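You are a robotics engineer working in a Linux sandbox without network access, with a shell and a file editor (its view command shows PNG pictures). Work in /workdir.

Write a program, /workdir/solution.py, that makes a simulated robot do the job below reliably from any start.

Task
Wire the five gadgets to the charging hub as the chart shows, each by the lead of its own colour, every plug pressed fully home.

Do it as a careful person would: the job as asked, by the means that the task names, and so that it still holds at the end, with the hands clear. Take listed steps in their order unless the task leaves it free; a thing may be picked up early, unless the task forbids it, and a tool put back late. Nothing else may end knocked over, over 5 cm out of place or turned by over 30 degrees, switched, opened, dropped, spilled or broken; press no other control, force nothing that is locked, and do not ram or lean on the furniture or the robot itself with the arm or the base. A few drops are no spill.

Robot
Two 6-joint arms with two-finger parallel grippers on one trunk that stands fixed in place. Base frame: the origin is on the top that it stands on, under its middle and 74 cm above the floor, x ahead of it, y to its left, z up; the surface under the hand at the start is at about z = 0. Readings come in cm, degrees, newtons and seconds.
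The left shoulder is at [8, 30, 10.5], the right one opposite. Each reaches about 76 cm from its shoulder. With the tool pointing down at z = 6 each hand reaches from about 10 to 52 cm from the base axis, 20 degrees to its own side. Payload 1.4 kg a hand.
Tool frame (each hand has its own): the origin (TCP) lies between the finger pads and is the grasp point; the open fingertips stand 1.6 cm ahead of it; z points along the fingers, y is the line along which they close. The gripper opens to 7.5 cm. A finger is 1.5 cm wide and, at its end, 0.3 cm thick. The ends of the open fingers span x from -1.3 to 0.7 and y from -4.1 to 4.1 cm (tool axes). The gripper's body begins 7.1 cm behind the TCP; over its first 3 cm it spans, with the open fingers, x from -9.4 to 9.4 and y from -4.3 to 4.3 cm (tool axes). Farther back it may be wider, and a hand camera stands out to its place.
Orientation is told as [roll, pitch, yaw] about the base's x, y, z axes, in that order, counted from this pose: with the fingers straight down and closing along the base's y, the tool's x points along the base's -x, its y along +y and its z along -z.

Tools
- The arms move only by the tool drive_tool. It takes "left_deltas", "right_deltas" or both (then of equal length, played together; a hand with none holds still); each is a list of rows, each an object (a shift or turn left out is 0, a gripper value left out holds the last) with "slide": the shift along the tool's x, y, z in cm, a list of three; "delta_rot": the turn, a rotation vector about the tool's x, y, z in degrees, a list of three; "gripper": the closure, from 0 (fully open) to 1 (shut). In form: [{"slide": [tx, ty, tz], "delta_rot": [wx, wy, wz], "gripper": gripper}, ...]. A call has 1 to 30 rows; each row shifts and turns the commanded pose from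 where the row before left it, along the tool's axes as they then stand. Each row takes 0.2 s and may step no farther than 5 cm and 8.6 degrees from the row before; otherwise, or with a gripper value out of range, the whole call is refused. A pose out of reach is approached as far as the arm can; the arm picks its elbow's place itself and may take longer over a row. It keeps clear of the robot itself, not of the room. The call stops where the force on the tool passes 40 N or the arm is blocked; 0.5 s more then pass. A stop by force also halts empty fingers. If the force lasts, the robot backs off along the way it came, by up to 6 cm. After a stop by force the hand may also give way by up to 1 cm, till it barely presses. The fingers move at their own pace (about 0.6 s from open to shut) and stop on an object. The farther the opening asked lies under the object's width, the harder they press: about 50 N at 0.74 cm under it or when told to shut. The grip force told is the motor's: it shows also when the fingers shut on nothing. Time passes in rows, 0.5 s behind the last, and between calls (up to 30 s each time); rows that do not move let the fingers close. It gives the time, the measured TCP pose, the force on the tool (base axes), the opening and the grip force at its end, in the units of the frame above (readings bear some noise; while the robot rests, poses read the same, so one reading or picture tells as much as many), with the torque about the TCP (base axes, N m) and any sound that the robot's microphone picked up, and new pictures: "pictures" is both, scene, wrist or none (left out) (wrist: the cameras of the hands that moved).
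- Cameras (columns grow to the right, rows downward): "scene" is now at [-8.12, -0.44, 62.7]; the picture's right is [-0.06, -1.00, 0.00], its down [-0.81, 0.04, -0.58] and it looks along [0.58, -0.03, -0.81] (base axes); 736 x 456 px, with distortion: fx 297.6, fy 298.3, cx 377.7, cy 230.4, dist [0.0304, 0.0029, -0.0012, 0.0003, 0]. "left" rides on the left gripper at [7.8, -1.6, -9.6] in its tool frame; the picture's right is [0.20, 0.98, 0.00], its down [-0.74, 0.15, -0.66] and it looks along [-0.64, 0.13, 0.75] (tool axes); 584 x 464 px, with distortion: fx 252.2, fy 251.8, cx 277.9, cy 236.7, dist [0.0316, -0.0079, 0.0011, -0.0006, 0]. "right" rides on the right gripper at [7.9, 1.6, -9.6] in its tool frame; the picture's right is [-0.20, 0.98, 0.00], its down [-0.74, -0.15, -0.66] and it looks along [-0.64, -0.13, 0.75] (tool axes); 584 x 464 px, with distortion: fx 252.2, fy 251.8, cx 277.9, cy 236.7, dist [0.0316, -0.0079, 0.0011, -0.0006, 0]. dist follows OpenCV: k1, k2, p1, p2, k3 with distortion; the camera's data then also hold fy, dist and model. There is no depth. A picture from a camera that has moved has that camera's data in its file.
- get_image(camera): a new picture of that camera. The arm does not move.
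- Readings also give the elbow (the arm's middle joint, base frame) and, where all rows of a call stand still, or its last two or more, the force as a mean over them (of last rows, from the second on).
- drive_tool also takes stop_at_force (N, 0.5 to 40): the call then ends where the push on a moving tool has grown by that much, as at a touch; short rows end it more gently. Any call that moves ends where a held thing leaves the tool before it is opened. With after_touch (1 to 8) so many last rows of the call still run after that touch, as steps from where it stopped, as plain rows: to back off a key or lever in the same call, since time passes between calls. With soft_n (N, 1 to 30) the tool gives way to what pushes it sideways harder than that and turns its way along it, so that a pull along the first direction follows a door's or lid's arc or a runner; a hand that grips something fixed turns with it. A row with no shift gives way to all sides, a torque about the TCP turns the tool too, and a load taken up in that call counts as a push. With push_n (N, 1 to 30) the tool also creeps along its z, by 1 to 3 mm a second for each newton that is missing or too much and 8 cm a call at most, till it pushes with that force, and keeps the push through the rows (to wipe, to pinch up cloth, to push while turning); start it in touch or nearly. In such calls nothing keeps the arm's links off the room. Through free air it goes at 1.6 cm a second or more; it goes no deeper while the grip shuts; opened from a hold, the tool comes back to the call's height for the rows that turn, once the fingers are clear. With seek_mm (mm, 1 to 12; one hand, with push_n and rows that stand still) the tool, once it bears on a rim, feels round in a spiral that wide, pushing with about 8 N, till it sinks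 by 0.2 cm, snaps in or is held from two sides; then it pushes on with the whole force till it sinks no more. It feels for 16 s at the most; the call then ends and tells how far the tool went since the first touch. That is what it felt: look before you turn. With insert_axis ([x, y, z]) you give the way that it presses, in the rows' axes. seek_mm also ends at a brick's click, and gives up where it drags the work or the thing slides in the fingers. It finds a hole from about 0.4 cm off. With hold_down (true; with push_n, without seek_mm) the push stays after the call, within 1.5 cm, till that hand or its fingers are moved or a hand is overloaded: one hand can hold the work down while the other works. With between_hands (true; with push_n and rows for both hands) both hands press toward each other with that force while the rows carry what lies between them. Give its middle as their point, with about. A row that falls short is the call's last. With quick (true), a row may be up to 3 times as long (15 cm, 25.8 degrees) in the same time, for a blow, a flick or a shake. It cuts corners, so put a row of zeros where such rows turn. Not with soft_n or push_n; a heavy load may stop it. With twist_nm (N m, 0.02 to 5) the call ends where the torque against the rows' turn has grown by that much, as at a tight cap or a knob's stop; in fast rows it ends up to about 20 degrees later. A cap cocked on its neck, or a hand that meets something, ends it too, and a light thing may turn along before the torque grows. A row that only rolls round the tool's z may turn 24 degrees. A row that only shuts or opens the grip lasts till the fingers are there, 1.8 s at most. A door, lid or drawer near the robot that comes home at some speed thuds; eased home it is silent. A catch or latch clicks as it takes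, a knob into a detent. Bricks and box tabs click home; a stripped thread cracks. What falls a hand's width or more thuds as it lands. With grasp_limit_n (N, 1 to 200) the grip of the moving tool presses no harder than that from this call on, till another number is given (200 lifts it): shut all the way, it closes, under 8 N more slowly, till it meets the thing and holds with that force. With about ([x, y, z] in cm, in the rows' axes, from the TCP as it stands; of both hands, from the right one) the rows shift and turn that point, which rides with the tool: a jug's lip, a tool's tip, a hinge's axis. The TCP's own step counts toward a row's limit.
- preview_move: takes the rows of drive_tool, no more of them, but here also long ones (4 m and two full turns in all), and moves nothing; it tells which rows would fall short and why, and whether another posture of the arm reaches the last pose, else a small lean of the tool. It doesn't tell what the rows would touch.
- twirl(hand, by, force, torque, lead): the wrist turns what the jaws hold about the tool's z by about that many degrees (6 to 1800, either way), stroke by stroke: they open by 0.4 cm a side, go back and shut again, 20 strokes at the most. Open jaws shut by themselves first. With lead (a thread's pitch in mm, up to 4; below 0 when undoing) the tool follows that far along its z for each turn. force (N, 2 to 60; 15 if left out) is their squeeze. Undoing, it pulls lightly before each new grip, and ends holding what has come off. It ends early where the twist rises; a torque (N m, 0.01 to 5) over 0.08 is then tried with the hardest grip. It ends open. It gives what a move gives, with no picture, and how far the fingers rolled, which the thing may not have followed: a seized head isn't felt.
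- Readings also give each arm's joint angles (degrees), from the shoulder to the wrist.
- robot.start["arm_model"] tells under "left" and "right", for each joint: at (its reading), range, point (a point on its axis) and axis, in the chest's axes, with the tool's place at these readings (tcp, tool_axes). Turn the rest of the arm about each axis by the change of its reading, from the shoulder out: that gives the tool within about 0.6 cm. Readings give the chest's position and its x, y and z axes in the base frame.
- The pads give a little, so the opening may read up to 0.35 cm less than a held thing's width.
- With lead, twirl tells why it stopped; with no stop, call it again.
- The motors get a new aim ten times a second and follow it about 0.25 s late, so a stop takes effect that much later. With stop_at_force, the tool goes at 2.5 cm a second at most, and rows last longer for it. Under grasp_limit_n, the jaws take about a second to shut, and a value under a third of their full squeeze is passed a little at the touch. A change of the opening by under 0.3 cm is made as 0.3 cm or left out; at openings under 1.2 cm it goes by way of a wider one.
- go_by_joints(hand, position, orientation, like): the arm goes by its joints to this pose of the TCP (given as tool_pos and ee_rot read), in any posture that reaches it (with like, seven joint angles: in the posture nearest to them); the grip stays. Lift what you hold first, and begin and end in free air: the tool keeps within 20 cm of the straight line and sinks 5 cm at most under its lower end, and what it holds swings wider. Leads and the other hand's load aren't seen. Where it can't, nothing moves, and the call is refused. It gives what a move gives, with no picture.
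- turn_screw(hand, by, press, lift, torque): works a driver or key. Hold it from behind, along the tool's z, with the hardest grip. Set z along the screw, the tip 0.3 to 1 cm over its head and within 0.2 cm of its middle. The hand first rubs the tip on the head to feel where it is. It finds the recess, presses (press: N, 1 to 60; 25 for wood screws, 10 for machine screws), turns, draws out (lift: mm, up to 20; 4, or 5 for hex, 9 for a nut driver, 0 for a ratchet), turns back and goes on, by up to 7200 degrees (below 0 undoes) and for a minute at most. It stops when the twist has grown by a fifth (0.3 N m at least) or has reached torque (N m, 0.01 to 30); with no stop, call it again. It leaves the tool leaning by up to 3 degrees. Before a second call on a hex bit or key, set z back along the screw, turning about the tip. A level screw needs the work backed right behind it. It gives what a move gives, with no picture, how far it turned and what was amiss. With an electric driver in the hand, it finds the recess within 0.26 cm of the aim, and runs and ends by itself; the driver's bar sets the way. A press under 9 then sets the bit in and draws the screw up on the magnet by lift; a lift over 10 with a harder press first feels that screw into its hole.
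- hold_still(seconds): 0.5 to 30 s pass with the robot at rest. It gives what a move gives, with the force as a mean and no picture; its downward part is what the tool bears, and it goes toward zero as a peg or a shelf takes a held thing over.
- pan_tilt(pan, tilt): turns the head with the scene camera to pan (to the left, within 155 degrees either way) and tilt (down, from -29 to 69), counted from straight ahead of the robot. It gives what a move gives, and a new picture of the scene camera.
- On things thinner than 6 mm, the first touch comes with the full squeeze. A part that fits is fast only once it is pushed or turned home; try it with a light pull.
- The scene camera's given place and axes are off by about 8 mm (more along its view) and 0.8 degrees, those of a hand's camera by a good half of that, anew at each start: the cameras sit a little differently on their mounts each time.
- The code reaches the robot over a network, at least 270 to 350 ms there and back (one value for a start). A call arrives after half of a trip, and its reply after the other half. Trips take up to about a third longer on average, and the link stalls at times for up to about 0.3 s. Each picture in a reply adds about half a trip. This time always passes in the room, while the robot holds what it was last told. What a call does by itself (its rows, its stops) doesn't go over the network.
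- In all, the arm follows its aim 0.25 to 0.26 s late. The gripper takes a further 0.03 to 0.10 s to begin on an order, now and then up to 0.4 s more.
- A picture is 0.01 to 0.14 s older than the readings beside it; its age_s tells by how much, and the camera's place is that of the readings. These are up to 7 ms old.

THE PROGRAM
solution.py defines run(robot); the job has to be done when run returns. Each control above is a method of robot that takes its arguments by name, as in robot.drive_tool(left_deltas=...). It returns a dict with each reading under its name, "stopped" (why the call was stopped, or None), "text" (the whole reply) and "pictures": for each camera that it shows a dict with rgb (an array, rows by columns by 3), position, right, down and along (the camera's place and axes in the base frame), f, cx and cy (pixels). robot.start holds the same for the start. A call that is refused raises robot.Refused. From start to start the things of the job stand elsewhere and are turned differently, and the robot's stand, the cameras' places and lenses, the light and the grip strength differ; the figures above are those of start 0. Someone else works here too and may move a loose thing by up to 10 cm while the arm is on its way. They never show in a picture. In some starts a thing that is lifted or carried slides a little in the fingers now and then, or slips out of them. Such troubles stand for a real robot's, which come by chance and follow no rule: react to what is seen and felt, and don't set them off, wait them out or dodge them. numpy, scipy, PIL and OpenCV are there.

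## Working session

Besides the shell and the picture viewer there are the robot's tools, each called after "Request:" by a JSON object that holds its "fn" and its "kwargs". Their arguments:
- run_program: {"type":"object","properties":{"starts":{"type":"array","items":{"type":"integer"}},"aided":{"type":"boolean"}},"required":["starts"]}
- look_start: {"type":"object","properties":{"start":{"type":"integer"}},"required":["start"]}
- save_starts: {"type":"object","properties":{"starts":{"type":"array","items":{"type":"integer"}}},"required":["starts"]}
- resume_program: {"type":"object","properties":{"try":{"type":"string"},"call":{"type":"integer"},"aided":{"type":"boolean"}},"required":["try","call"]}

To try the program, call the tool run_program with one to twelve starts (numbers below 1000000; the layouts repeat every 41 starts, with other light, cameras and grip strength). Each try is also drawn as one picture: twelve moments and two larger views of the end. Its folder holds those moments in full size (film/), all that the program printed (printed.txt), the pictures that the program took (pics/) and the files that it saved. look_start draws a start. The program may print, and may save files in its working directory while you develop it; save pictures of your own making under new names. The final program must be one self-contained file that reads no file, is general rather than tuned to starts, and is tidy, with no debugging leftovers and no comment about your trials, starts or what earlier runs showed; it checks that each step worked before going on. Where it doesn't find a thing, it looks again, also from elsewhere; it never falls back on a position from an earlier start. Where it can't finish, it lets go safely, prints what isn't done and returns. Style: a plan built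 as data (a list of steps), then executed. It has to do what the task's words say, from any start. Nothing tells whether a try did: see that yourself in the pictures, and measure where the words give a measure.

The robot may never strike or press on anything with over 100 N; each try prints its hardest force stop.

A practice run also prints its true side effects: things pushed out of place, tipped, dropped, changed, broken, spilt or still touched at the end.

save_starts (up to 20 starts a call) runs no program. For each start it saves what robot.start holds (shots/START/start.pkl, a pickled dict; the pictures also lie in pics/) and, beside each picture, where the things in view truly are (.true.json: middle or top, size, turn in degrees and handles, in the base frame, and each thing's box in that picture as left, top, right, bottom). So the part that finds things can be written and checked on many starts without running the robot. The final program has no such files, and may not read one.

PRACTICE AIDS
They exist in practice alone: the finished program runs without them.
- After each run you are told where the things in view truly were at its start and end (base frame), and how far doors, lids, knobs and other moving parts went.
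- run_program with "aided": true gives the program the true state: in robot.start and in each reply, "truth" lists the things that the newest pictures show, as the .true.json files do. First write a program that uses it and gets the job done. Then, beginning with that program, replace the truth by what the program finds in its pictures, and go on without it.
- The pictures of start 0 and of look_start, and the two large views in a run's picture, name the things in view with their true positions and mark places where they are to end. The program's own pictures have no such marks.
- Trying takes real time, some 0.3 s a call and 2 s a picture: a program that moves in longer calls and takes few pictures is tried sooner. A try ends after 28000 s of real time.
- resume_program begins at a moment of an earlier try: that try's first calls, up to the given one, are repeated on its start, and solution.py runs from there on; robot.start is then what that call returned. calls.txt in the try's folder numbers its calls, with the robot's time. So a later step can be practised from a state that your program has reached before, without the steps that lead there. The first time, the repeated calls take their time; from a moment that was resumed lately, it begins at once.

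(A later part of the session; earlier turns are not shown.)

View /workdir/v/a.png

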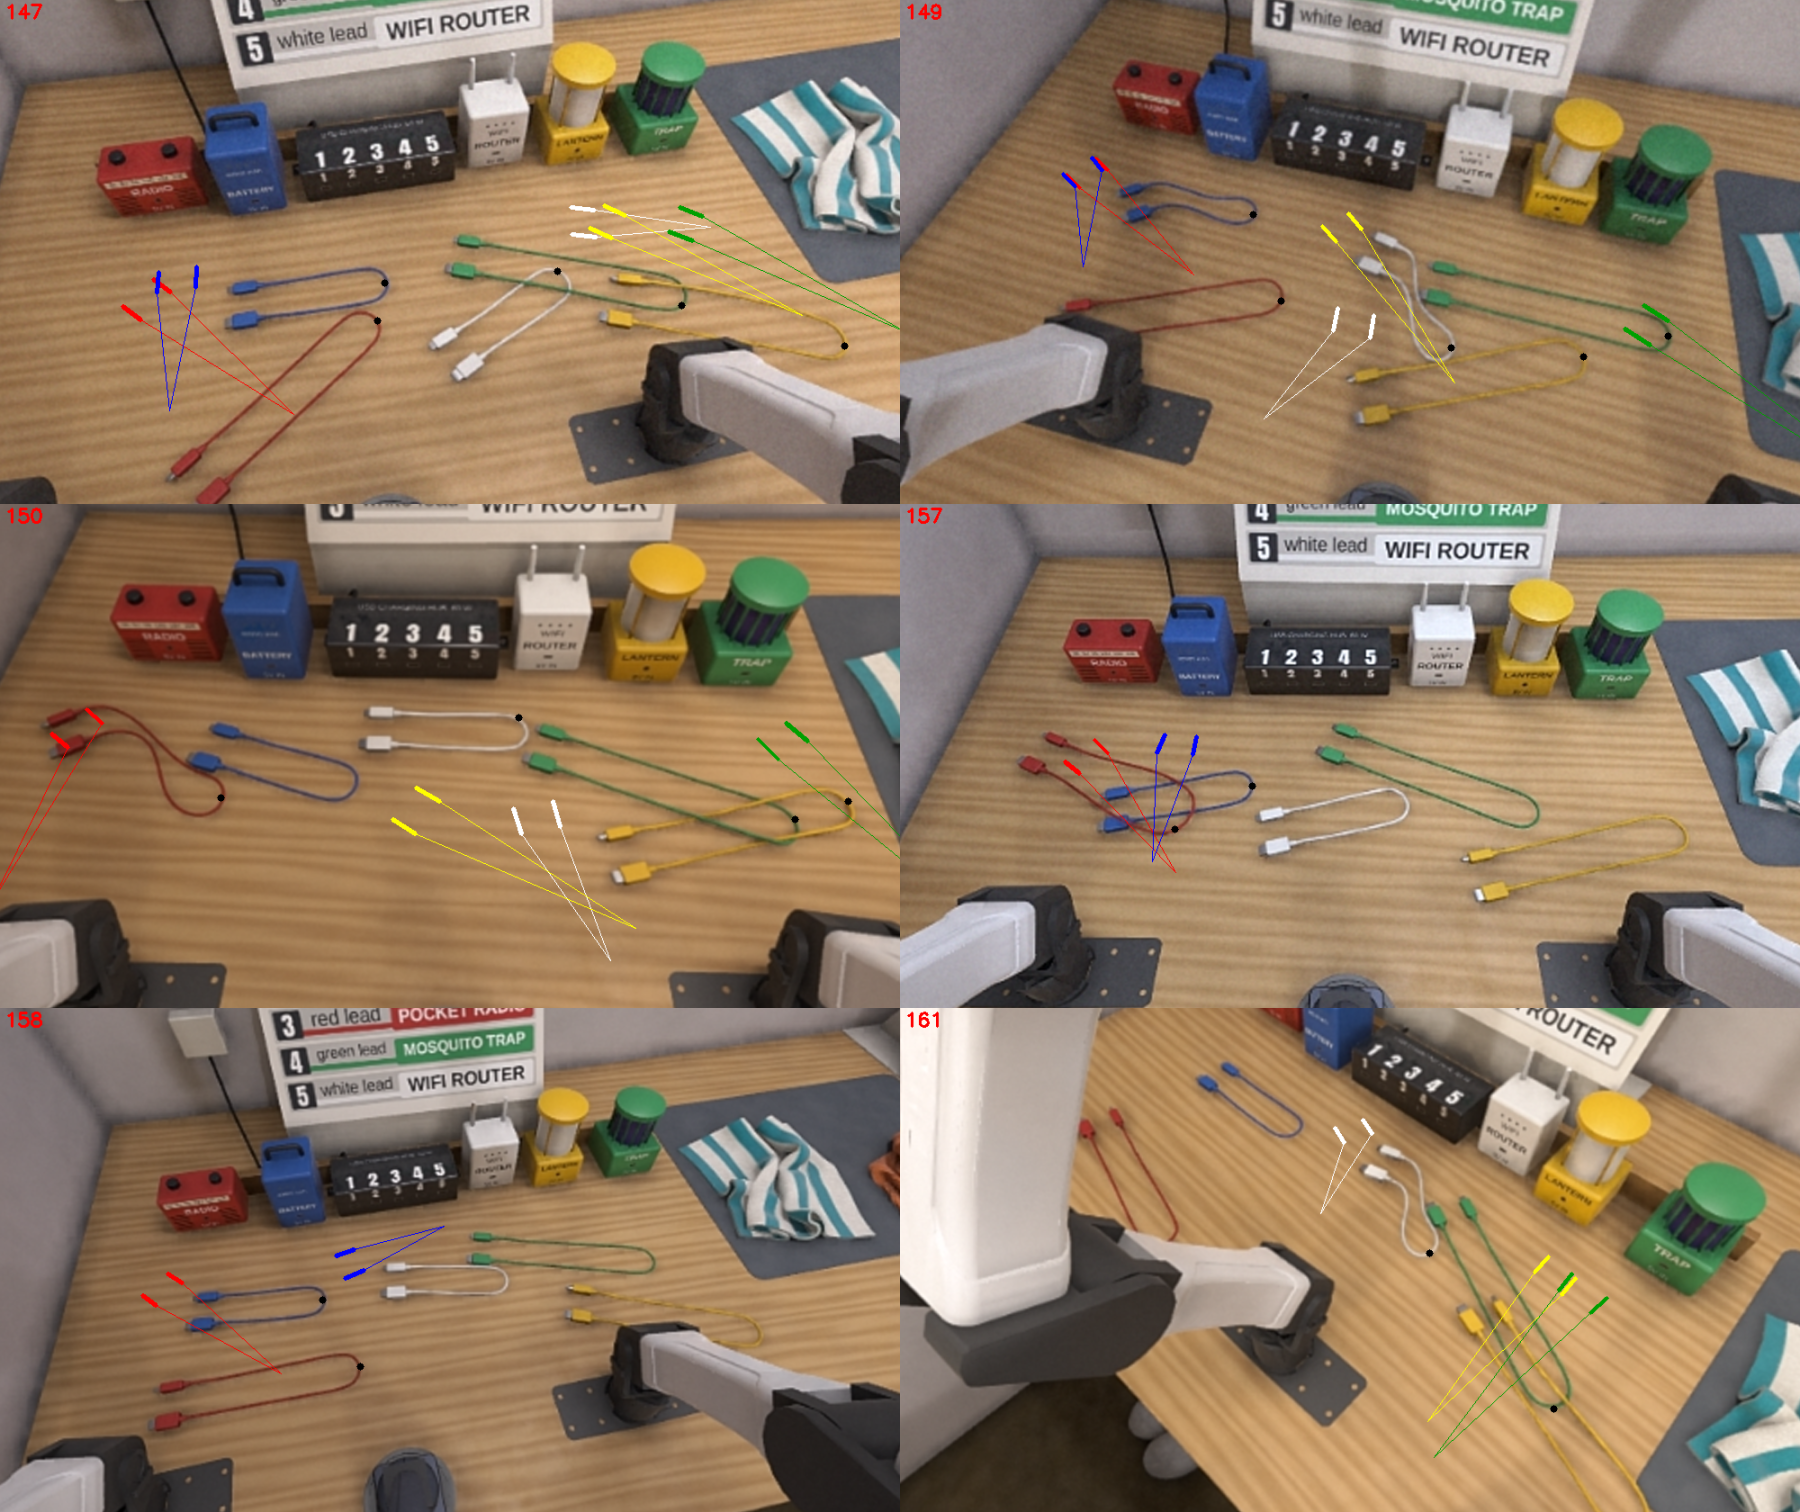

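```bash
cd /workdir && wc -l parts/*.py && cat parts/p0_head.py parts/p8a_leads.py
```

```text
    23 parts/p0_head.py
   177 parts/p1_kin.py
   185 parts/p2_view.py
   357 parts/p3_things.py
   122 parts/p4_faces.py
   273 parts/p5_motion.py
   155 parts/p6_station.py
   248 parts/p7_gadgets.py
   565 parts/p8a_leads.py
   244 parts/p8b_plugs.py
    74 parts/p9_run.py
  2423 total
"""Wires five gadgets to a charging hub as the wall chart shows.

The head camera finds the chart, the hub, the gadgets and the plugs.  Both arms are calibrated
against what their own cameras see.  The gadgets are stood against the rail behind them, which
takes the push, and every plug is then picked up, lined up with its socket by the hand's camera
and pressed until it snaps home.  Lengths are in cm, angles in degrees, forces in newtons.
"""
import contextlib
import functools
import itertools
import re
from dataclasses import dataclass, replace

import cv2
import numpy as np
from PIL import Image, ImageDraw, ImageFont
from scipy.optimize import least_squares, minimize
from scipy.spatial.transform import Rotation


class Trouble(Exception):
    """A step did not work; it may be tried again after a new look."""



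# ---------------------------------------------------------------- seeing the leads

ENDS = ("hub", "gadget")
CROWDED = 0.35


def other_end(end):
    return ENDS[end == ENDS[0]]


def plug_shape(colour, end):
    return PLUGS["wide" if end == "hub" else GADGETS[colour].socket]


def plugs_in(station):
    return [station.socket(*plug)[2] + block(-4.0, 0, 2.0, -0.7, 0.7) for plug in station.plugged]


def fixed_solids(station, colour=None):
    """The hub, the gadgets and the plugs that are in.  Feet before which a plug of this colour shows are left out."""
    things = [("white", HUB, station.hub), *((name, GADGETS[name], pose) for name, pose in station.gadgets.items())]
    return [np.maximum(body_hull(body, pose), [-np.inf, -np.inf, 1.6 if colour and name in unlike(colour) else 0])
            for name, body, pose in things] + plugs_in(station)


def free_plugs(station, colour, scene):
    """The poses of a lead's loose plugs in a head view, by their ends."""
    view, hidden, shares = scene
    ends = [end for end in ENDS if (colour, end) not in station.plugged]
    if not ends:
        return {}
    found = find_plugs(view, shares, colour, plug_shape(colour, ends[-1]), hidden | covered(view, fixed_solids(station, colour), 1),
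                       (0, rail_x(station.hub)), (station.hub[1] - 52, station.wall), 0.2, 5)
    note("  plugs", colour, [(s.pose.round(1).tolist(), round(float(s.quality), 2), round(float(s.breadth), 2)) for s in found])  #DEV
    found = [sighting for sighting in found if sighting.quality > 0.35][:len(ends)]
    if station.second_look and station.second_look[0] == colour:
        closer = station.second_look[1]
        found = [replace(s, pose=closer.pose) if distance(s.middle, closer.middle) < 1.3 else s for s in found]
    found.sort(key=lambda sighting: -sighting.breadth)
    if len(found) < len(ends):
        ends = ends[::-1] if found and found[0].breadth < 1.5 else ends
    if colour in station.identified:
        known_end, place = station.identified[colour]
        if any(distance(sighting.pose, place) < 1.5 and end != known_end for sighting, end in zip(found, ends)):
            ends = ends[::-1]
    return {end: sighting.pose for end, sighting in zip(ends, found)}


def unlike(colour):
    """The colours that cannot be taken for this one: the rim of a blue thing on wood looks white."""
    return set(TINTS) - ({"blue", "white"} if colour in ("blue", "white") else {colour})


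def clutter(station, colour, poses, wider=1.0):
    """How much of other things, or of the robot, shows round a plug of this colour at each of these poses."""
    view, hidden, shares = station.scene
    things = np.max([hidden.astype(np.float32), *(shares[name + " cord"] for name in TINTS if name != colour)], 0)
    beside = np.array([(x - BY_HANDLE, y, 0.3) for x in np.arange(-2.2 * wider, 2.3 * wider, 0.55)
                       for y in np.arange(-1.8 * wider, 1.9 * wider, 0.45)])
    return ramp(view.sample(np.array([placed(beside, pose) for pose in poses]), things, outside=1).max(-1), 0.3, 0.7)


def crowding(station, colour, pose, back, breadth):
    """How much lies where the fingers would come down to take a plug or a cord this far behind a pose."""
    view, _, shares = station.scene
    things = covered(view, fixed_solids(station), 1)
    tips = covered(view, [placed(block(0, 1, 0.8, 0.3, 0.7), place) for name in GADGETS if name != colour
                          for place in station.loose[name].values()])

    def most(colours, ys):
        grid = plane_grid(placed(np.array([-back, 0, 0.3]), pose), along(pose[2]), along(pose[2] + 90),
                          np.linspace(-1.0, 0.8, 7), np.r_[ys, -ys])
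        return np.sort(view.sample(grid, np.max([tips, *(shares[name] for name in colours)], 0) * ~things), None)[-2]

    return max(0.6 * most([name + " cord" for name in unlike(colour)], np.linspace(0, breadth / 2 + 0.7, 6)),
               most(TINTS, breadth / 2 + np.array([0.65, 0.85])))


def cord_map(station, colour):
    """How plainly each pixel of the head view shows this cord; where something may hide it, it counts a little."""
    view, hidden, shares = station.scene
    crossed = np.max([shares[name + " cord"] for name in unlike(colour)], 0)
    cord = np.maximum(shares[colour + " cord"], 0.3 * crossed)
    cord[hidden | covered(view, fixed_solids(station, colour), 1)] = 0.3
    cord[covered(view, [placed(block(-2.7, 1, 2.0, 0, 1), pose) for pose in station.loose[colour].values()])] = 0
    return cord


def trace_cord(view, cord, length, starts, finish=None):
    """The likeliest course of a cord from one of these poses, toward its other end if that is known.

    Gives a pose for every cm of its length, and whether the cord shows there.
    """
    turns = np.arange(-36, 37, 9)
    courses, scores = np.array([[[*start, 1.0]] for start in starts]), np.zeros(len(starts))
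    for left in range(length)[::-1]:
        last = courses[:, -1, None]
        angles = np.radians(last[..., 2] + turns / 2)
        places = last[..., :2] + np.stack([np.cos(angles), np.sin(angles)], -1)
        shown = view.sample(np.dstack([places, np.full(angles.shape, 0.2)]), cord)
        retraced = (abs(places[:, :, None] - courses[:, None, :-4, :2]).max(-1) < 0.6).any(-1)
        steps = np.dstack([places, last[..., 2] + turns, shown]).reshape(-1, 4)
        totals = (scores[:, None] + ramp(shown, 0.1, 0.7) * (1 - 0.8 * retraced) - 0.3 * (turns / 36) ** 2).ravel()
        ranks = totals if finish is None else totals - np.maximum(np.hypot(*(steps[:, :2] - finish[:2]).T) - left - 2, 0)
        order = np.argsort(-ranks)
        firsts = np.unique(np.round(steps[order, :3] / [0.4, 0.4, 15]), axis=0, return_index=True)[1]
        keep = order[np.sort(firsts)[:250]]
        courses, scores = np.concatenate([courses[keep // len(turns)], steps[keep, None]], 1), totals[keep]
    return courses[0, :, :3], courses[0, :, 3] > 0.35


def cord_end(station, colour, end):
    """The pose at which the cord seems to leave a plug, lying or plugged in, or None if the plug does not show."""
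    if (colour, end) in station.plugged:
        _, pose, socket = station.socket(colour, end)
        view = station.scene[0]
        return np.r_[view.on_level(view.project(socket - 3.6 * along(pose[2])), 0.2)[0, :2], pose[2] + 180]
    pose = station.loose[colour].get(end)
    return None if pose is None else pose - 3.2 * along(pose[2]) + [0, 0, 180]


def trace_lead(station, colour, end="gadget"):
    """The course of a lead from this end to the other, and where it shows.  Without a plug, any stretch of it will do."""
    view, cord, length = station.scene[0], cord_map(station, colour), GADGETS[colour].cord
    start, finish = (cord_end(station, colour, name) for name in (end, other_end(end)))
    if start is not None:
        return trace_cord(view, cord, length, [start], finish)
    if finish is None:
        grid = plane_grid(0.2 * UP, along(0), along(90), np.arange(4, station.hub[0] - 5, 0.25),
                          np.arange(station.hub[1] - 42, station.wall - 2, 0.25))
        above = view.sample(grid, cord)
        thin = cv2.blur(above, (5, 5)) - cv2.blur(above, (21, 21))
        seed = grid.reshape(-1, 3)[thin.argmax(), :2]
        course, shown = trace_cord(view, cord, length, [(*seed, heading) for heading in range(0, 360, 15)])
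        finish = course[np.cumsum(shown - 0.5).argmax()] + [0, 0, 180]
    course, shown = trace_cord(view, cord, length, [finish])
    return course[::-1] + [0, 0, 180], shown[::-1]


def is_draped(station, colour):
    """Whether a good part of a lead lies on or behind the hub or the gadgets."""
    view, course = station.scene[0], trace_lead(station, colour)[0]
    behind = view.sample(course[None] * [1, 1, 0], covered(view, fixed_solids(station)).astype(np.float32))
    return behind.sum() > 9


def is_crossed(station, colour):
    """Whether another lead lies over or under this one."""
    def line(name):
        plugs = [pose - back * along(pose[2]) for pose in station.loose[name].values() for back in (0, 1, 2)]
        return np.vstack([trace_lead(station, name)[0], *plugs])[:, :2]

    others = np.vstack([line(name) for name in GADGETS if name != colour])
    return np.linalg.norm(line(colour)[:, None] - others, axis=2).min() < 0.75


def survey_plugs(station):
    station.survey()
    station.loose = {colour: free_plugs(station, colour, station.scene) for colour in GADGETS}


# ---------------------------------------------------------------- taking plugs and cords

PLUG_TILT = 42
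HOVER = 6.5
CARRY = 3.5
STAND_OFF = 6.5
LOOK_RISE = 5.5  # from this far above its socket, the face shows below the fingers
BY_HANDLE = 1.35  # how far behind the front of its handle a plug is taken
CORD_OPENING = 2.0


def plug_hold(heading=0, tilt=PLUG_TILT, lean=0, back=BY_HANDLE):
    """The tool's pose in a lying plug's frame, with the fingertips on the table on either side of it."""
    axes = rx(lean) @ aim(heading, tilt)
    return -back * along(0) - 0.75 * along(heading) + 0.012 * abs(lean) * UP - axes @ FINGER_HEEL, axes


def facing(socket, heading, held, gap, across=0.0, rise=0.0):
    """The tool's pose that holds the front of a plug's handle this far before a socket."""
    axes = rz(heading) @ held[1].T
    return socket + rz(heading) @ [-gap, across, rise] - axes @ held[0], axes


def held_as_planned(shape, tilt=PLUG_TILT):
    place, axes = plug_hold(0, tilt)
    return (shape.height / 2 * UP - place) @ axes, axes.T


def viewpoint(arm, socket, heading, held):
    """A pose before a socket with the plug's nose down, so that the hand's camera sees it against the table."""
    far = ramp(distance(socket, arm_base(arm.hand)), 54, 59)
    position, axes = facing(socket, heading, (held[0], held[1] @ ry(-18)), STAND_OFF, 0, 0.5)
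    return position + 4 * far * along(bearing(arm_base(arm.hand) - socket)), axes


def can_take(arm, pose, hold, room, slack=0):
    return arm.reaches([tool_at(pose + [0, 0, twist], hold, rise) for twist in {-slack, slack} for rise in (0, HOVER)],
                       room, 0.2, 3.0)


def arms_for_socket(station, colour, end):
    _, pose, socket = station.socket(colour, end)
    held = held_as_planned(plug_shape(colour, end))
    poses = [facing(socket, pose[2], held, gap, 0, rise) for gap, rise in ((0.5, 0), (STAND_OFF, 0), (STAND_OFF, LOOK_RISE))]
    return [arm for arm in sorted(station.arms, key=lambda arm: distance(arm_base(arm.hand), socket))
            if arm.reaches(poses + [viewpoint(arm, socket, pose[2], held)], station.room(), -0.3, 2.0)]


def look_closely(station, arm, colour, shape, pose):
    """Checks with the hand's camera that a plug still lies there, and gives its pose more exactly."""
    view, hidden = arm.look()
    middle = placed(np.array([-BY_HANDLE, 0, 0]), pose)
    shares = colour_shares(view, middle, 14)
    found = find_plugs(view, shares, colour, shape, hidden | covered(view, fixed_solids(station, colour)),
                       (middle[0] - 4.5, middle[0] + 4.5), (middle[1] - 4.5, middle[1] + 4.5), 0.1, 3)
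    note("close look", pose, [(np.round(s.pose - pose, 2).tolist(), round(float(s.quality), 2), round(float(s.breadth), 2)) for s in found])  #DEV
    found = [sighting for sighting in found if sighting.quality > 0.3 and distance(sighting.middle, middle) < 1.5]
    for sighting in found:
        if abs(wrap(sighting.pose[2] - pose[2])) < 25:
            # The hand's slanting view is sure across its line of sight; along it, the head's steep one is better.
            sight_line = along(bearing(middle - view.position))
            return sighting.pose - 0.75 * np.clip((sighting.pose - pose) @ sight_line, -0.8, 0.8) * sight_line
    if found and not station.second_look:
        station.second_look = colour, found[0]
        raise Trouble(f"the {colour} plug points another way than it seemed")
    handle = covered(view, [placed(plug_solids(shape)[0], pose)]) & ~hidden
    note("  colour there", handle.sum(), shares[colour][handle].mean() if handle.any() else None)  #DEV
    if handle.sum() > 50 and shares[colour][handle].mean() < 0.2:
        raise Trouble(f"the {colour} plug is no longer where it was")
    return pose


def was_missed(station, colour, pose):
    return any(name == colour and distance(place, pose) < 0.8 for name, place in station.misses)


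def pinch(arm, pose, hold, width):
    """Sets the fingertips on the table on either side of something so wide and shuts them."""
    arm.settle(*tool_at(pose, hold, 1.6), within=0.12, step=2.0)
    arm.move(*tool_at(pose, hold, -0.25), push=(0 * UP, FINGER_HEEL), step=0.7)
    if abs(hold[1][2, 1]) > 0.05:  # a leaning hand stands on one finger and has to sink as it closes
        arm.move(*tool_at(pose, hold, -0.6), push=(0 * UP, FINGER_HEEL), opening=width + 0.4, still=3)
    arm.station.second_look = None
    note("down", arm.pose[0] - tool_at(pose, hold)[0], arm.force)  #DEV
    arm.grip(0)
    note("width", arm.opening, width)  #DEV


def take_plug(station, arm, colour, end, pose, hold):
    """Looks at a lying plug from close by and grips it.  Gives False if it stands on edge between the fingers."""
    shape, other = plug_shape(colour, end), other_end(end)
    arm.travel(arm.model.joints(*tool_at(pose, hold, HOVER)), station.room(), opening=shape.width + 1.5, look=True)
    seen = look_closely(station, arm, colour, shape, pose)
    station.misses.append((colour, pose))
    pinch(arm, seen, hold, shape.width)
    misfit = {name: arm.opening + 0.1 - plug_shape(colour, name).width for name in ENDS}
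    if abs(misfit[other]) < 0.12 and (colour, other) not in station.plugged:
        station.misses.pop()
        station.identified[colour] = other, pose
        raise Trouble(f"this is the {colour} plug for the {other}")
    if arm.opening < 0.6 or misfit[end] > 0.2:
< truncated lines 301-343 >
... laying a whole lead out anew
# A lead is a springy hairpin.  Lifted by its bend it comes free of the others and hangs in its own shape.

# How far the bend has gone back and how high it is while a lead is laid, in lengths of the hairpin.
LAYING = ((0, 1.12), (0.35, 0.88), (0.7, 0.52), (0.92, 0.12), (1, 0.03))
HAIRPIN_GAP = 4.4


def riding(pose, frame, goals):
    """Where a pose gets to if it rides along with a frame that goes to these poses."""
    x, y, _ = (pose - frame) @ rz(frame[2])
    cosine, sine = np.cos(np.radians(goals[..., 2])), np.sin(np.radians(goals[..., 2]))
    return goals + np.stack([x * cosine - y * sine, x * sine + y * cosine, 0 * sine + pose[2] - frame[2]], -1)


def hairpin(station, colour):
    """The free spots on a lead's bend, the poses of its plugs when it is at ease, and the frame between these."""
    course, shown = trace_lead(station, colour)
    plugs = station.loose[colour]
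    turning = (course[6:, 2] - course[:-6, 2]) * shown[3:-3]
    off_middle = abs(np.arange(len(turning)) - len(turning) // 2) * len(plugs) / 2
    k = np.argmax(abs(turning) - 6 * off_middle ** 2)
    if abs(turning[k]) < 50:
        return [], None, None
    bend = course[k + 3] + [0, 0, 90 * np.sign(turning[k])]
    if len(plugs) < 2 or abs(distance(*plugs.values()) - HAIRPIN_GAP) > 1.2 or abs(wrap(np.subtract(*plugs.values())[2])) > 25:
        plugs = {end: bend + rz(bend[2]) @ [GADGETS[colour].cord / 2 + 2, side * HAIRPIN_GAP / 2, 0] for end, side in zip(ENDS, (1, -1))}
    middle = np.mean(list(plugs.values()), 0)
    spots = [np.r_[course[n, :2], course[n - 1:n + 2, 2].mean()] for n in k + 3 + np.array([0, 1, -1, 2, -2]) if shown[n]]
    return [spot for spot in spots if is_free(station, colour, spot)], plugs, np.r_[middle[:2], bearing(middle - bend)]


def way_to_socket(station, colour, end, poses):
    """How far forward, and how far outward from its other strand, a plug has to go from these poses to its socket."""
    x, y = (station.socket(colour, end)[2][:2] - [STAND_OFF, 0] - poses[..., :2]).T
    cosine, sine = np.cos(np.radians(poses[..., 2])), np.sin(np.radians(poses[..., 2]))
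    return x * cosine + y * sine, (y * cosine - x * sine) * (1 if end == "hub" else -1)


def would_kink(station, colour, end, pose):
    """Whether the first plug of a lead would be pushed back along its own cord or drawn across the other strand."""
    forward, outward = way_to_socket(station, colour, end, pose)
    return outward < (7 if -forward > 0.45 * GADGETS[colour].cord else -5)


def lies_well(station, colour, end):
    """Whether a loose lead can be plugged in as it lies, with this end first."""
    pose = station.loose[colour][end]
    return not (crowding(station, colour, pose, BY_HANDLE, 2.0) > CROWDED or would_kink(station, colour, end, pose)
                or is_crossed(station, colour))


def hanging_path(arm, hold, stops):
    """The joint path of a hand that holds a cord, through stops (x, y, heading, height).  Up high it may lean outward."""
    path = []
    for a, b in zip(stops, stops[1:]):
        for stop in np.linspace(a, b, int(np.linalg.norm((b - a) / [2, 2, 6, 2])) + 2)[1:]:
            position, axes = tool_at(stop, hold, stop[3])
            spot = stop[[0, 1, 3]]
            leans = (turn(-lean * along(bearing(spot - arm_base(arm.hand)) + 90)) for lean in np.arange(0, min(6 + 3 * spot[2], 60), 3))
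            joints = (arm.model.joints(spot + lean @ (position - spot), lean @ axes) for lean in leans)
            path.append(next((q for q in joints if q is not None), None))
            if path[-1] is None or len(path) > 1 and abs(path[-1] - path[-2]).max() > 30:
                return None
    return path


def lay_out_goals(station, colour, end, plugs, frame, spot):
    """Poses for a hairpin's frame with both plugs on bare table and the first one near its socket, the best first."""
    socket = station.socket(colour, end)[2]
    goals = np.array(list(itertools.product(np.arange(station.hub[0] - 11, 16, -2.5), socket[1] + np.arange(-15, 31, 2.5),
                                            np.arange(-30, 121, 15))))
    first, second, bend = (riding(pose, frame, goals) for pose in (plugs[end], plugs[other_end(end)], spot))
    forward, outward = way_to_socket(station, colour, end, first)
    cost = (0.12 * np.hypot(forward, outward) + 0.15 * np.maximum(-forward, 0) + 0.5 * np.maximum(3 - 0.3 * forward - outward, 0)
            + 0.02 * abs(wrap(first[:, 2])) + 0.1 * np.maximum(station.hub[0] - 16 - goals[:, 0], 0) + 4 * clutter(station, colour, bend))
    for poses in (first, second):
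        cost += 6 * clutter(station, colour, poses) + 3 * clutter(station, colour, poses, 1.6)
    middles = np.c_[(goals[:, :2] + bend[:, :2]) / 2, np.zeros((len(goals), 2))]
    roomy = (Room.gaps(middles, [TRUNK, *ARM_BASES]).min(1) > 4) & (np.maximum(first, second)[:, 1] < station.wall - 6)
    order = [k for k in np.argsort(cost) if roomy[k]]
    return zip(cost[order], goals[order], first[order], second[order], bend[order])


def plan_lay_out(station, colour, end):
    """The arm, the hold, the spot on the bend, the path and the bend's last pose for laying a lead out.  Or None."""
    spots, plugs, frame = hairpin(station, colour)
    room, height = station.room(floor=-5), LAYING[0][1] * (GADGETS[colour].cord / 2 + 2)
    takers = {name: arms_for_socket(station, colour, name) for name in ENDS}

    def takeable(name, pose):
        return any(can_take(arm, pose, plug_hold(), room, 12) for arm in takers[name])

    for spot in spots:
        lifts = [(arm, hold, hanging_path(arm, hold, [np.r_[spot, 0], np.r_[spot, height]]))
                 for arm, hold in grips(station, spot, 0, tilts=(0, 20, PLUG_TILT))]
        lifts = [(arm, hold, path) for arm, hold, path in lifts if arm.is_clear(path, room, 0.2, CORD_OPENING)]
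        best, lowest = None, 22
        for cost, goal, first, second, bend in lay_out_goals(station, colour, end, plugs, frame, spot) if lifts else ():
            if cost > lowest:
                break
            usable = [lift for lift in lifts if can_take(lift[0], bend, lift[1], room)]
            if not usable or not takeable(end, first):
                continue
            cost += 4 * (not takeable(other_end(end), second))
            bend[2] = spot[2] + wrap(bend[2] - spot[2])
            stroke = (distance(goal, bend) + 2.5) * along(goal[2])
            stops = [np.r_[spot, height], *(np.r_[bend + (1 - back) * stroke, rise * height / LAYING[0][1]] for back, rise in LAYING)]
            for arm, hold, lift in usable if cost < lowest else ():
                path = hanging_path(arm, hold, stops)
                if arm.is_clear(path, room, 0.2, CORD_OPENING):
                    best, lowest = (arm, hold, spot, lift + path, bend), cost
                    station.predicted = {end: first, other_end(end): second}, cost  #DEV
                    break
        if best:
            return best
    return None


def lay_out(station, colour, end):
    """Lifts a lead by its bend and lays it on top of the others, with this end handy to its socket.  Gives False if no arm can."""
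    plan = plan_lay_out(station, colour, end)
    if plan:
        arm, hold, spot, path, bend = plan
        note("LAY", colour, end, spot, arm.hand, round(float(tilt_of(hold[1]))), *station.predicted)  #DEV
        take_cord(station, arm, colour, spot, hold)
        arm.follow(path, step=1.5)
        set_down(arm, bend, hold, CORD_OPENING)
        station.on_top = colour
    return bool(plan)


# ---------------------------------------------------------------- shifting one plug

def relay_goals(station, colour, end, pose, headings, stretch):
    """Poses at which a plug may be laid down, the best first: on the way to its socket, or with the cord drawn out."""
    socket, other = station.socket(colour, end)[2], other_end(end)
    goals = np.array(list(itertools.product(np.arange(station.hub[0] - 12, 11, -3), pose[1] + np.arange(-36, 37, 3), headings)))
    cost = (0.6 * np.hypot(*(goals - pose).T[:2]) + 0.6 * np.hypot(*(goals - socket).T[:2]) + 0.08 * abs(goals[:, 2])
            + 0.04 * abs(wrap(goals[:, 2] - pose[2])) + 30 * clutter(station, colour, goals))
    if (colour, other) in station.plugged:
        away = goals - station.socket(colour, other)[2]
        spare = 0.9 * GADGETS[colour].cord - np.hypot(*away.T[:2])
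        cost += 3 * np.maximum(-spare, 0) + 4 * np.maximum(spare + 7 - 0.9 * GADGETS[colour].cord, 0)
        cost += stretch * (2 * abs(spare) + 0.2 * abs(wrap(goals[:, 2] - bearing(away.T))))
    elif other in station.loose[colour]:
        cost += 4 * np.maximum(6 - np.hypot(*(goals - station.loose[colour][other]).T[:2]), 0)
    return goals[np.argsort(cost)]


def plan_relay(station, colour, end, pose, holds, stretch=False, part_way=False):
    """A way to lay a plug where an arm that reaches its socket can take it from behind, or just part of the way round.  Or None."""
    room, takers = station.room(floor=-5), arms_for_socket(station, colour, end)
    headings = pose[2] - np.sign(pose[2]) * np.array([55, 70, 85]) if part_way else np.arange(-90, 91, 15)
    for goal in relay_goals(station, colour, end, pose, headings, stretch)[:1500] if holds else ():
        sprung = goal + [0, 0, 0.3 * wrap(pose[2] - goal[2])]  # the springy lead turns its plug part of the way back
        behind = goal - 5 * along(goal[2])
        if part_way or any(can_take(arm, sprung, plug_hold(), room, 18) for arm in takers):
            for arm, hold in holds:
                if can_take(arm, goal, hold, room) and can_take(arm, behind, hold, room):
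                    if arm.level_route(tool_at(pose, hold, CARRY), tool_at(behind, hold, 2), room, 2.0, (0,)):
                        return arm, hold, behind, goal
    return None


def lay_down(station, colour, end, arm, hold, behind, goal):
    """Carries a gripped plug to its goal, coming from behind so that the lead lies straight."""
    carry_plug(station, arm, tool_at(behind, hold, 2))
    arm.move(*tool_at(goal, hold, 1.2), step=1.5)
    set_down(arm, goal, hold, plug_shape(colour, end).width + 1.8)


def relay(station, colour, end, pose, leans, part_way=False):
    """Lays a plug down anew, clear of other things and pointing toward the sockets.  Gives False if no arm can."""
    holds = list(itertools.islice(grips(station, pose, BY_HANDLE, leans), 8))
    plan = plan_relay(station, colour, end, pose, holds, part_way=part_way)
    if plan:
        note("RELAY", colour, end, pose, plan[3], plan[0].hand, plan[1][0], plan[1][1][:, 2])  #DEV
        take_plug(station, plan[0], colour, end, pose, plan[1])
        lay_down(station, colour, end, *plan)
    return bool(plan)


def pulls(station, colour, end, pose, spot):
    """Shifts of a spot on the cord that would bring the plug at this pose into the open, the best first."""
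    shifts = np.array([length * along(heading) for length in (6, 10, 14) for heading in range(0, 360, 20)])
    if (colour, other_end(end)) in station.plugged:
        anchor = station.socket(colour, other_end(end))[2]
        slack = max(0.95 * GADGETS[colour].cord - distance(spot, pose), distance(spot, anchor))
        shifts = shifts[np.hypot(*(spot + shifts - anchor).T[:2]) < slack]
    places = pose + shifts
    cost = (np.maximum(abs(places[:, 0] - station.hub[0] + 18) - 4, 0) + 0.25 * abs(places[:, 1] - station.socket(colour, end)[2][1])
            + 1.5 * np.maximum(shifts @ along(spot[2]) + 3, 0) + 10 * clutter(station, colour, places))
    return shifts[np.argsort(cost)][:8]


def draw_cord(station, colour, end, pose, spots):
    """Draws the part of a lead at this pose into the open by one of these spots on its cord.  Gives False if no arm can."""
    room = station.room(floor=-5)
    for spot in (spot for spot in spots if is_free(station, colour, spot)):
        holds = list(grips(station, spot, 0, tilts=(0, 20, PLUG_TILT)))
        for shift, (arm, hold) in itertools.product(pulls(station, colour, end, pose, spot) if holds else (), holds):
            path = arm.straight(tool_at(spot + shift, hold, 1.2), tool_at(spot, hold, 1.2))
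            if arm.is_clear(path, room, 0.2, 1.0) and can_take(arm, spot + shift, hold, room):
                note("TUG", colour, end, pose, spot, shift, arm.hand, hold[1][:, 2])  #DEV
                take_cord(station, arm, colour, spot, hold)
                arm.follow(path, step=1.0)
                set_down(arm, spot + shift, hold, CORD_OPENING)
                return True
    return False


def tug(station, colour, end):
    """Draws a plug that cannot be seen or gripped into the open by its cord.  Gives False if no arm can."""
    course, shown = trace_lead(station, colour, end)
    course += [0, 0, 180]
    pose = station.loose[colour].get(end, course[0] + 3.2 * along(course[0, 2]))
    return draw_cord(station, colour, end, pose, course[2:-5][shown[2:-5]][:20])


def clear_way(station, boxes):
    """Draws a loose lead out of these boxes on the table.  Gives False if there is none that can be."""
    for colour in GADGETS:
        for end, pose in station.loose[colour].items():
            course, shown = trace_lead(station, colour, end)
            lead = np.vstack([pose, pose - 2 * along(pose[2]), course[shown] + [0, 0, 180]])
            gaps = Room.gaps(np.c_[lead[:, :2], np.zeros((len(lead), 2))], boxes).min(1)
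            worst = np.argmax(gaps < 0.4)
            if gaps[worst] < 0.4 and draw_cord(station, colour, end, lead[worst], lead[max(worst, 4):][:20]):
                return True
    return False


def draw_off(station, colour):
    """Draws a lead off the thing that it lies on, by the plug that is farther from it.  Gives False if no arm can."""
    room = station.room(floor=-5)
    course = trace_lead(station, colour)[0]
    snag = course[course[:, 0].argmax()]
    for end, pose in sorted(station.loose[colour].items(), key=lambda item: -distance(item[1], snag)):
        holds = list(grips(station, pose, BY_HANDLE))
        for length, swing, (arm, hold) in itertools.product((28, 22, 16, 10), (0, 15, -15, 30, -30), holds):
            goal = pose + length * along(bearing(pose - snag) + swing)
            path = arm.straight(tool_at(goal, hold, CARRY), tool_at(pose, hold, CARRY))
            if goal[0] > 13 and arm.is_clear(path, room, 0.2, 2.0) and can_take(arm, goal, hold, room):
                note("DRAW OFF", colour, end, pose, goal, arm.hand)  #DEV
                take_plug(station, arm, colour, end, pose, hold)
                arm.follow(path, step=0.8)
                set_down(arm, goal, hold, plug_shape(colour, end).width + 1.5)
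                return True
    return False


def free_leads(station):
    """Draws the leads off the hub and the gadgets."""
    for colour in GADGETS:
        for _ in range(3):
            if not (station.loose[colour] and is_draped(station, colour) and draw_off(station, colour)):
                break
            survey_plugs(station)
```

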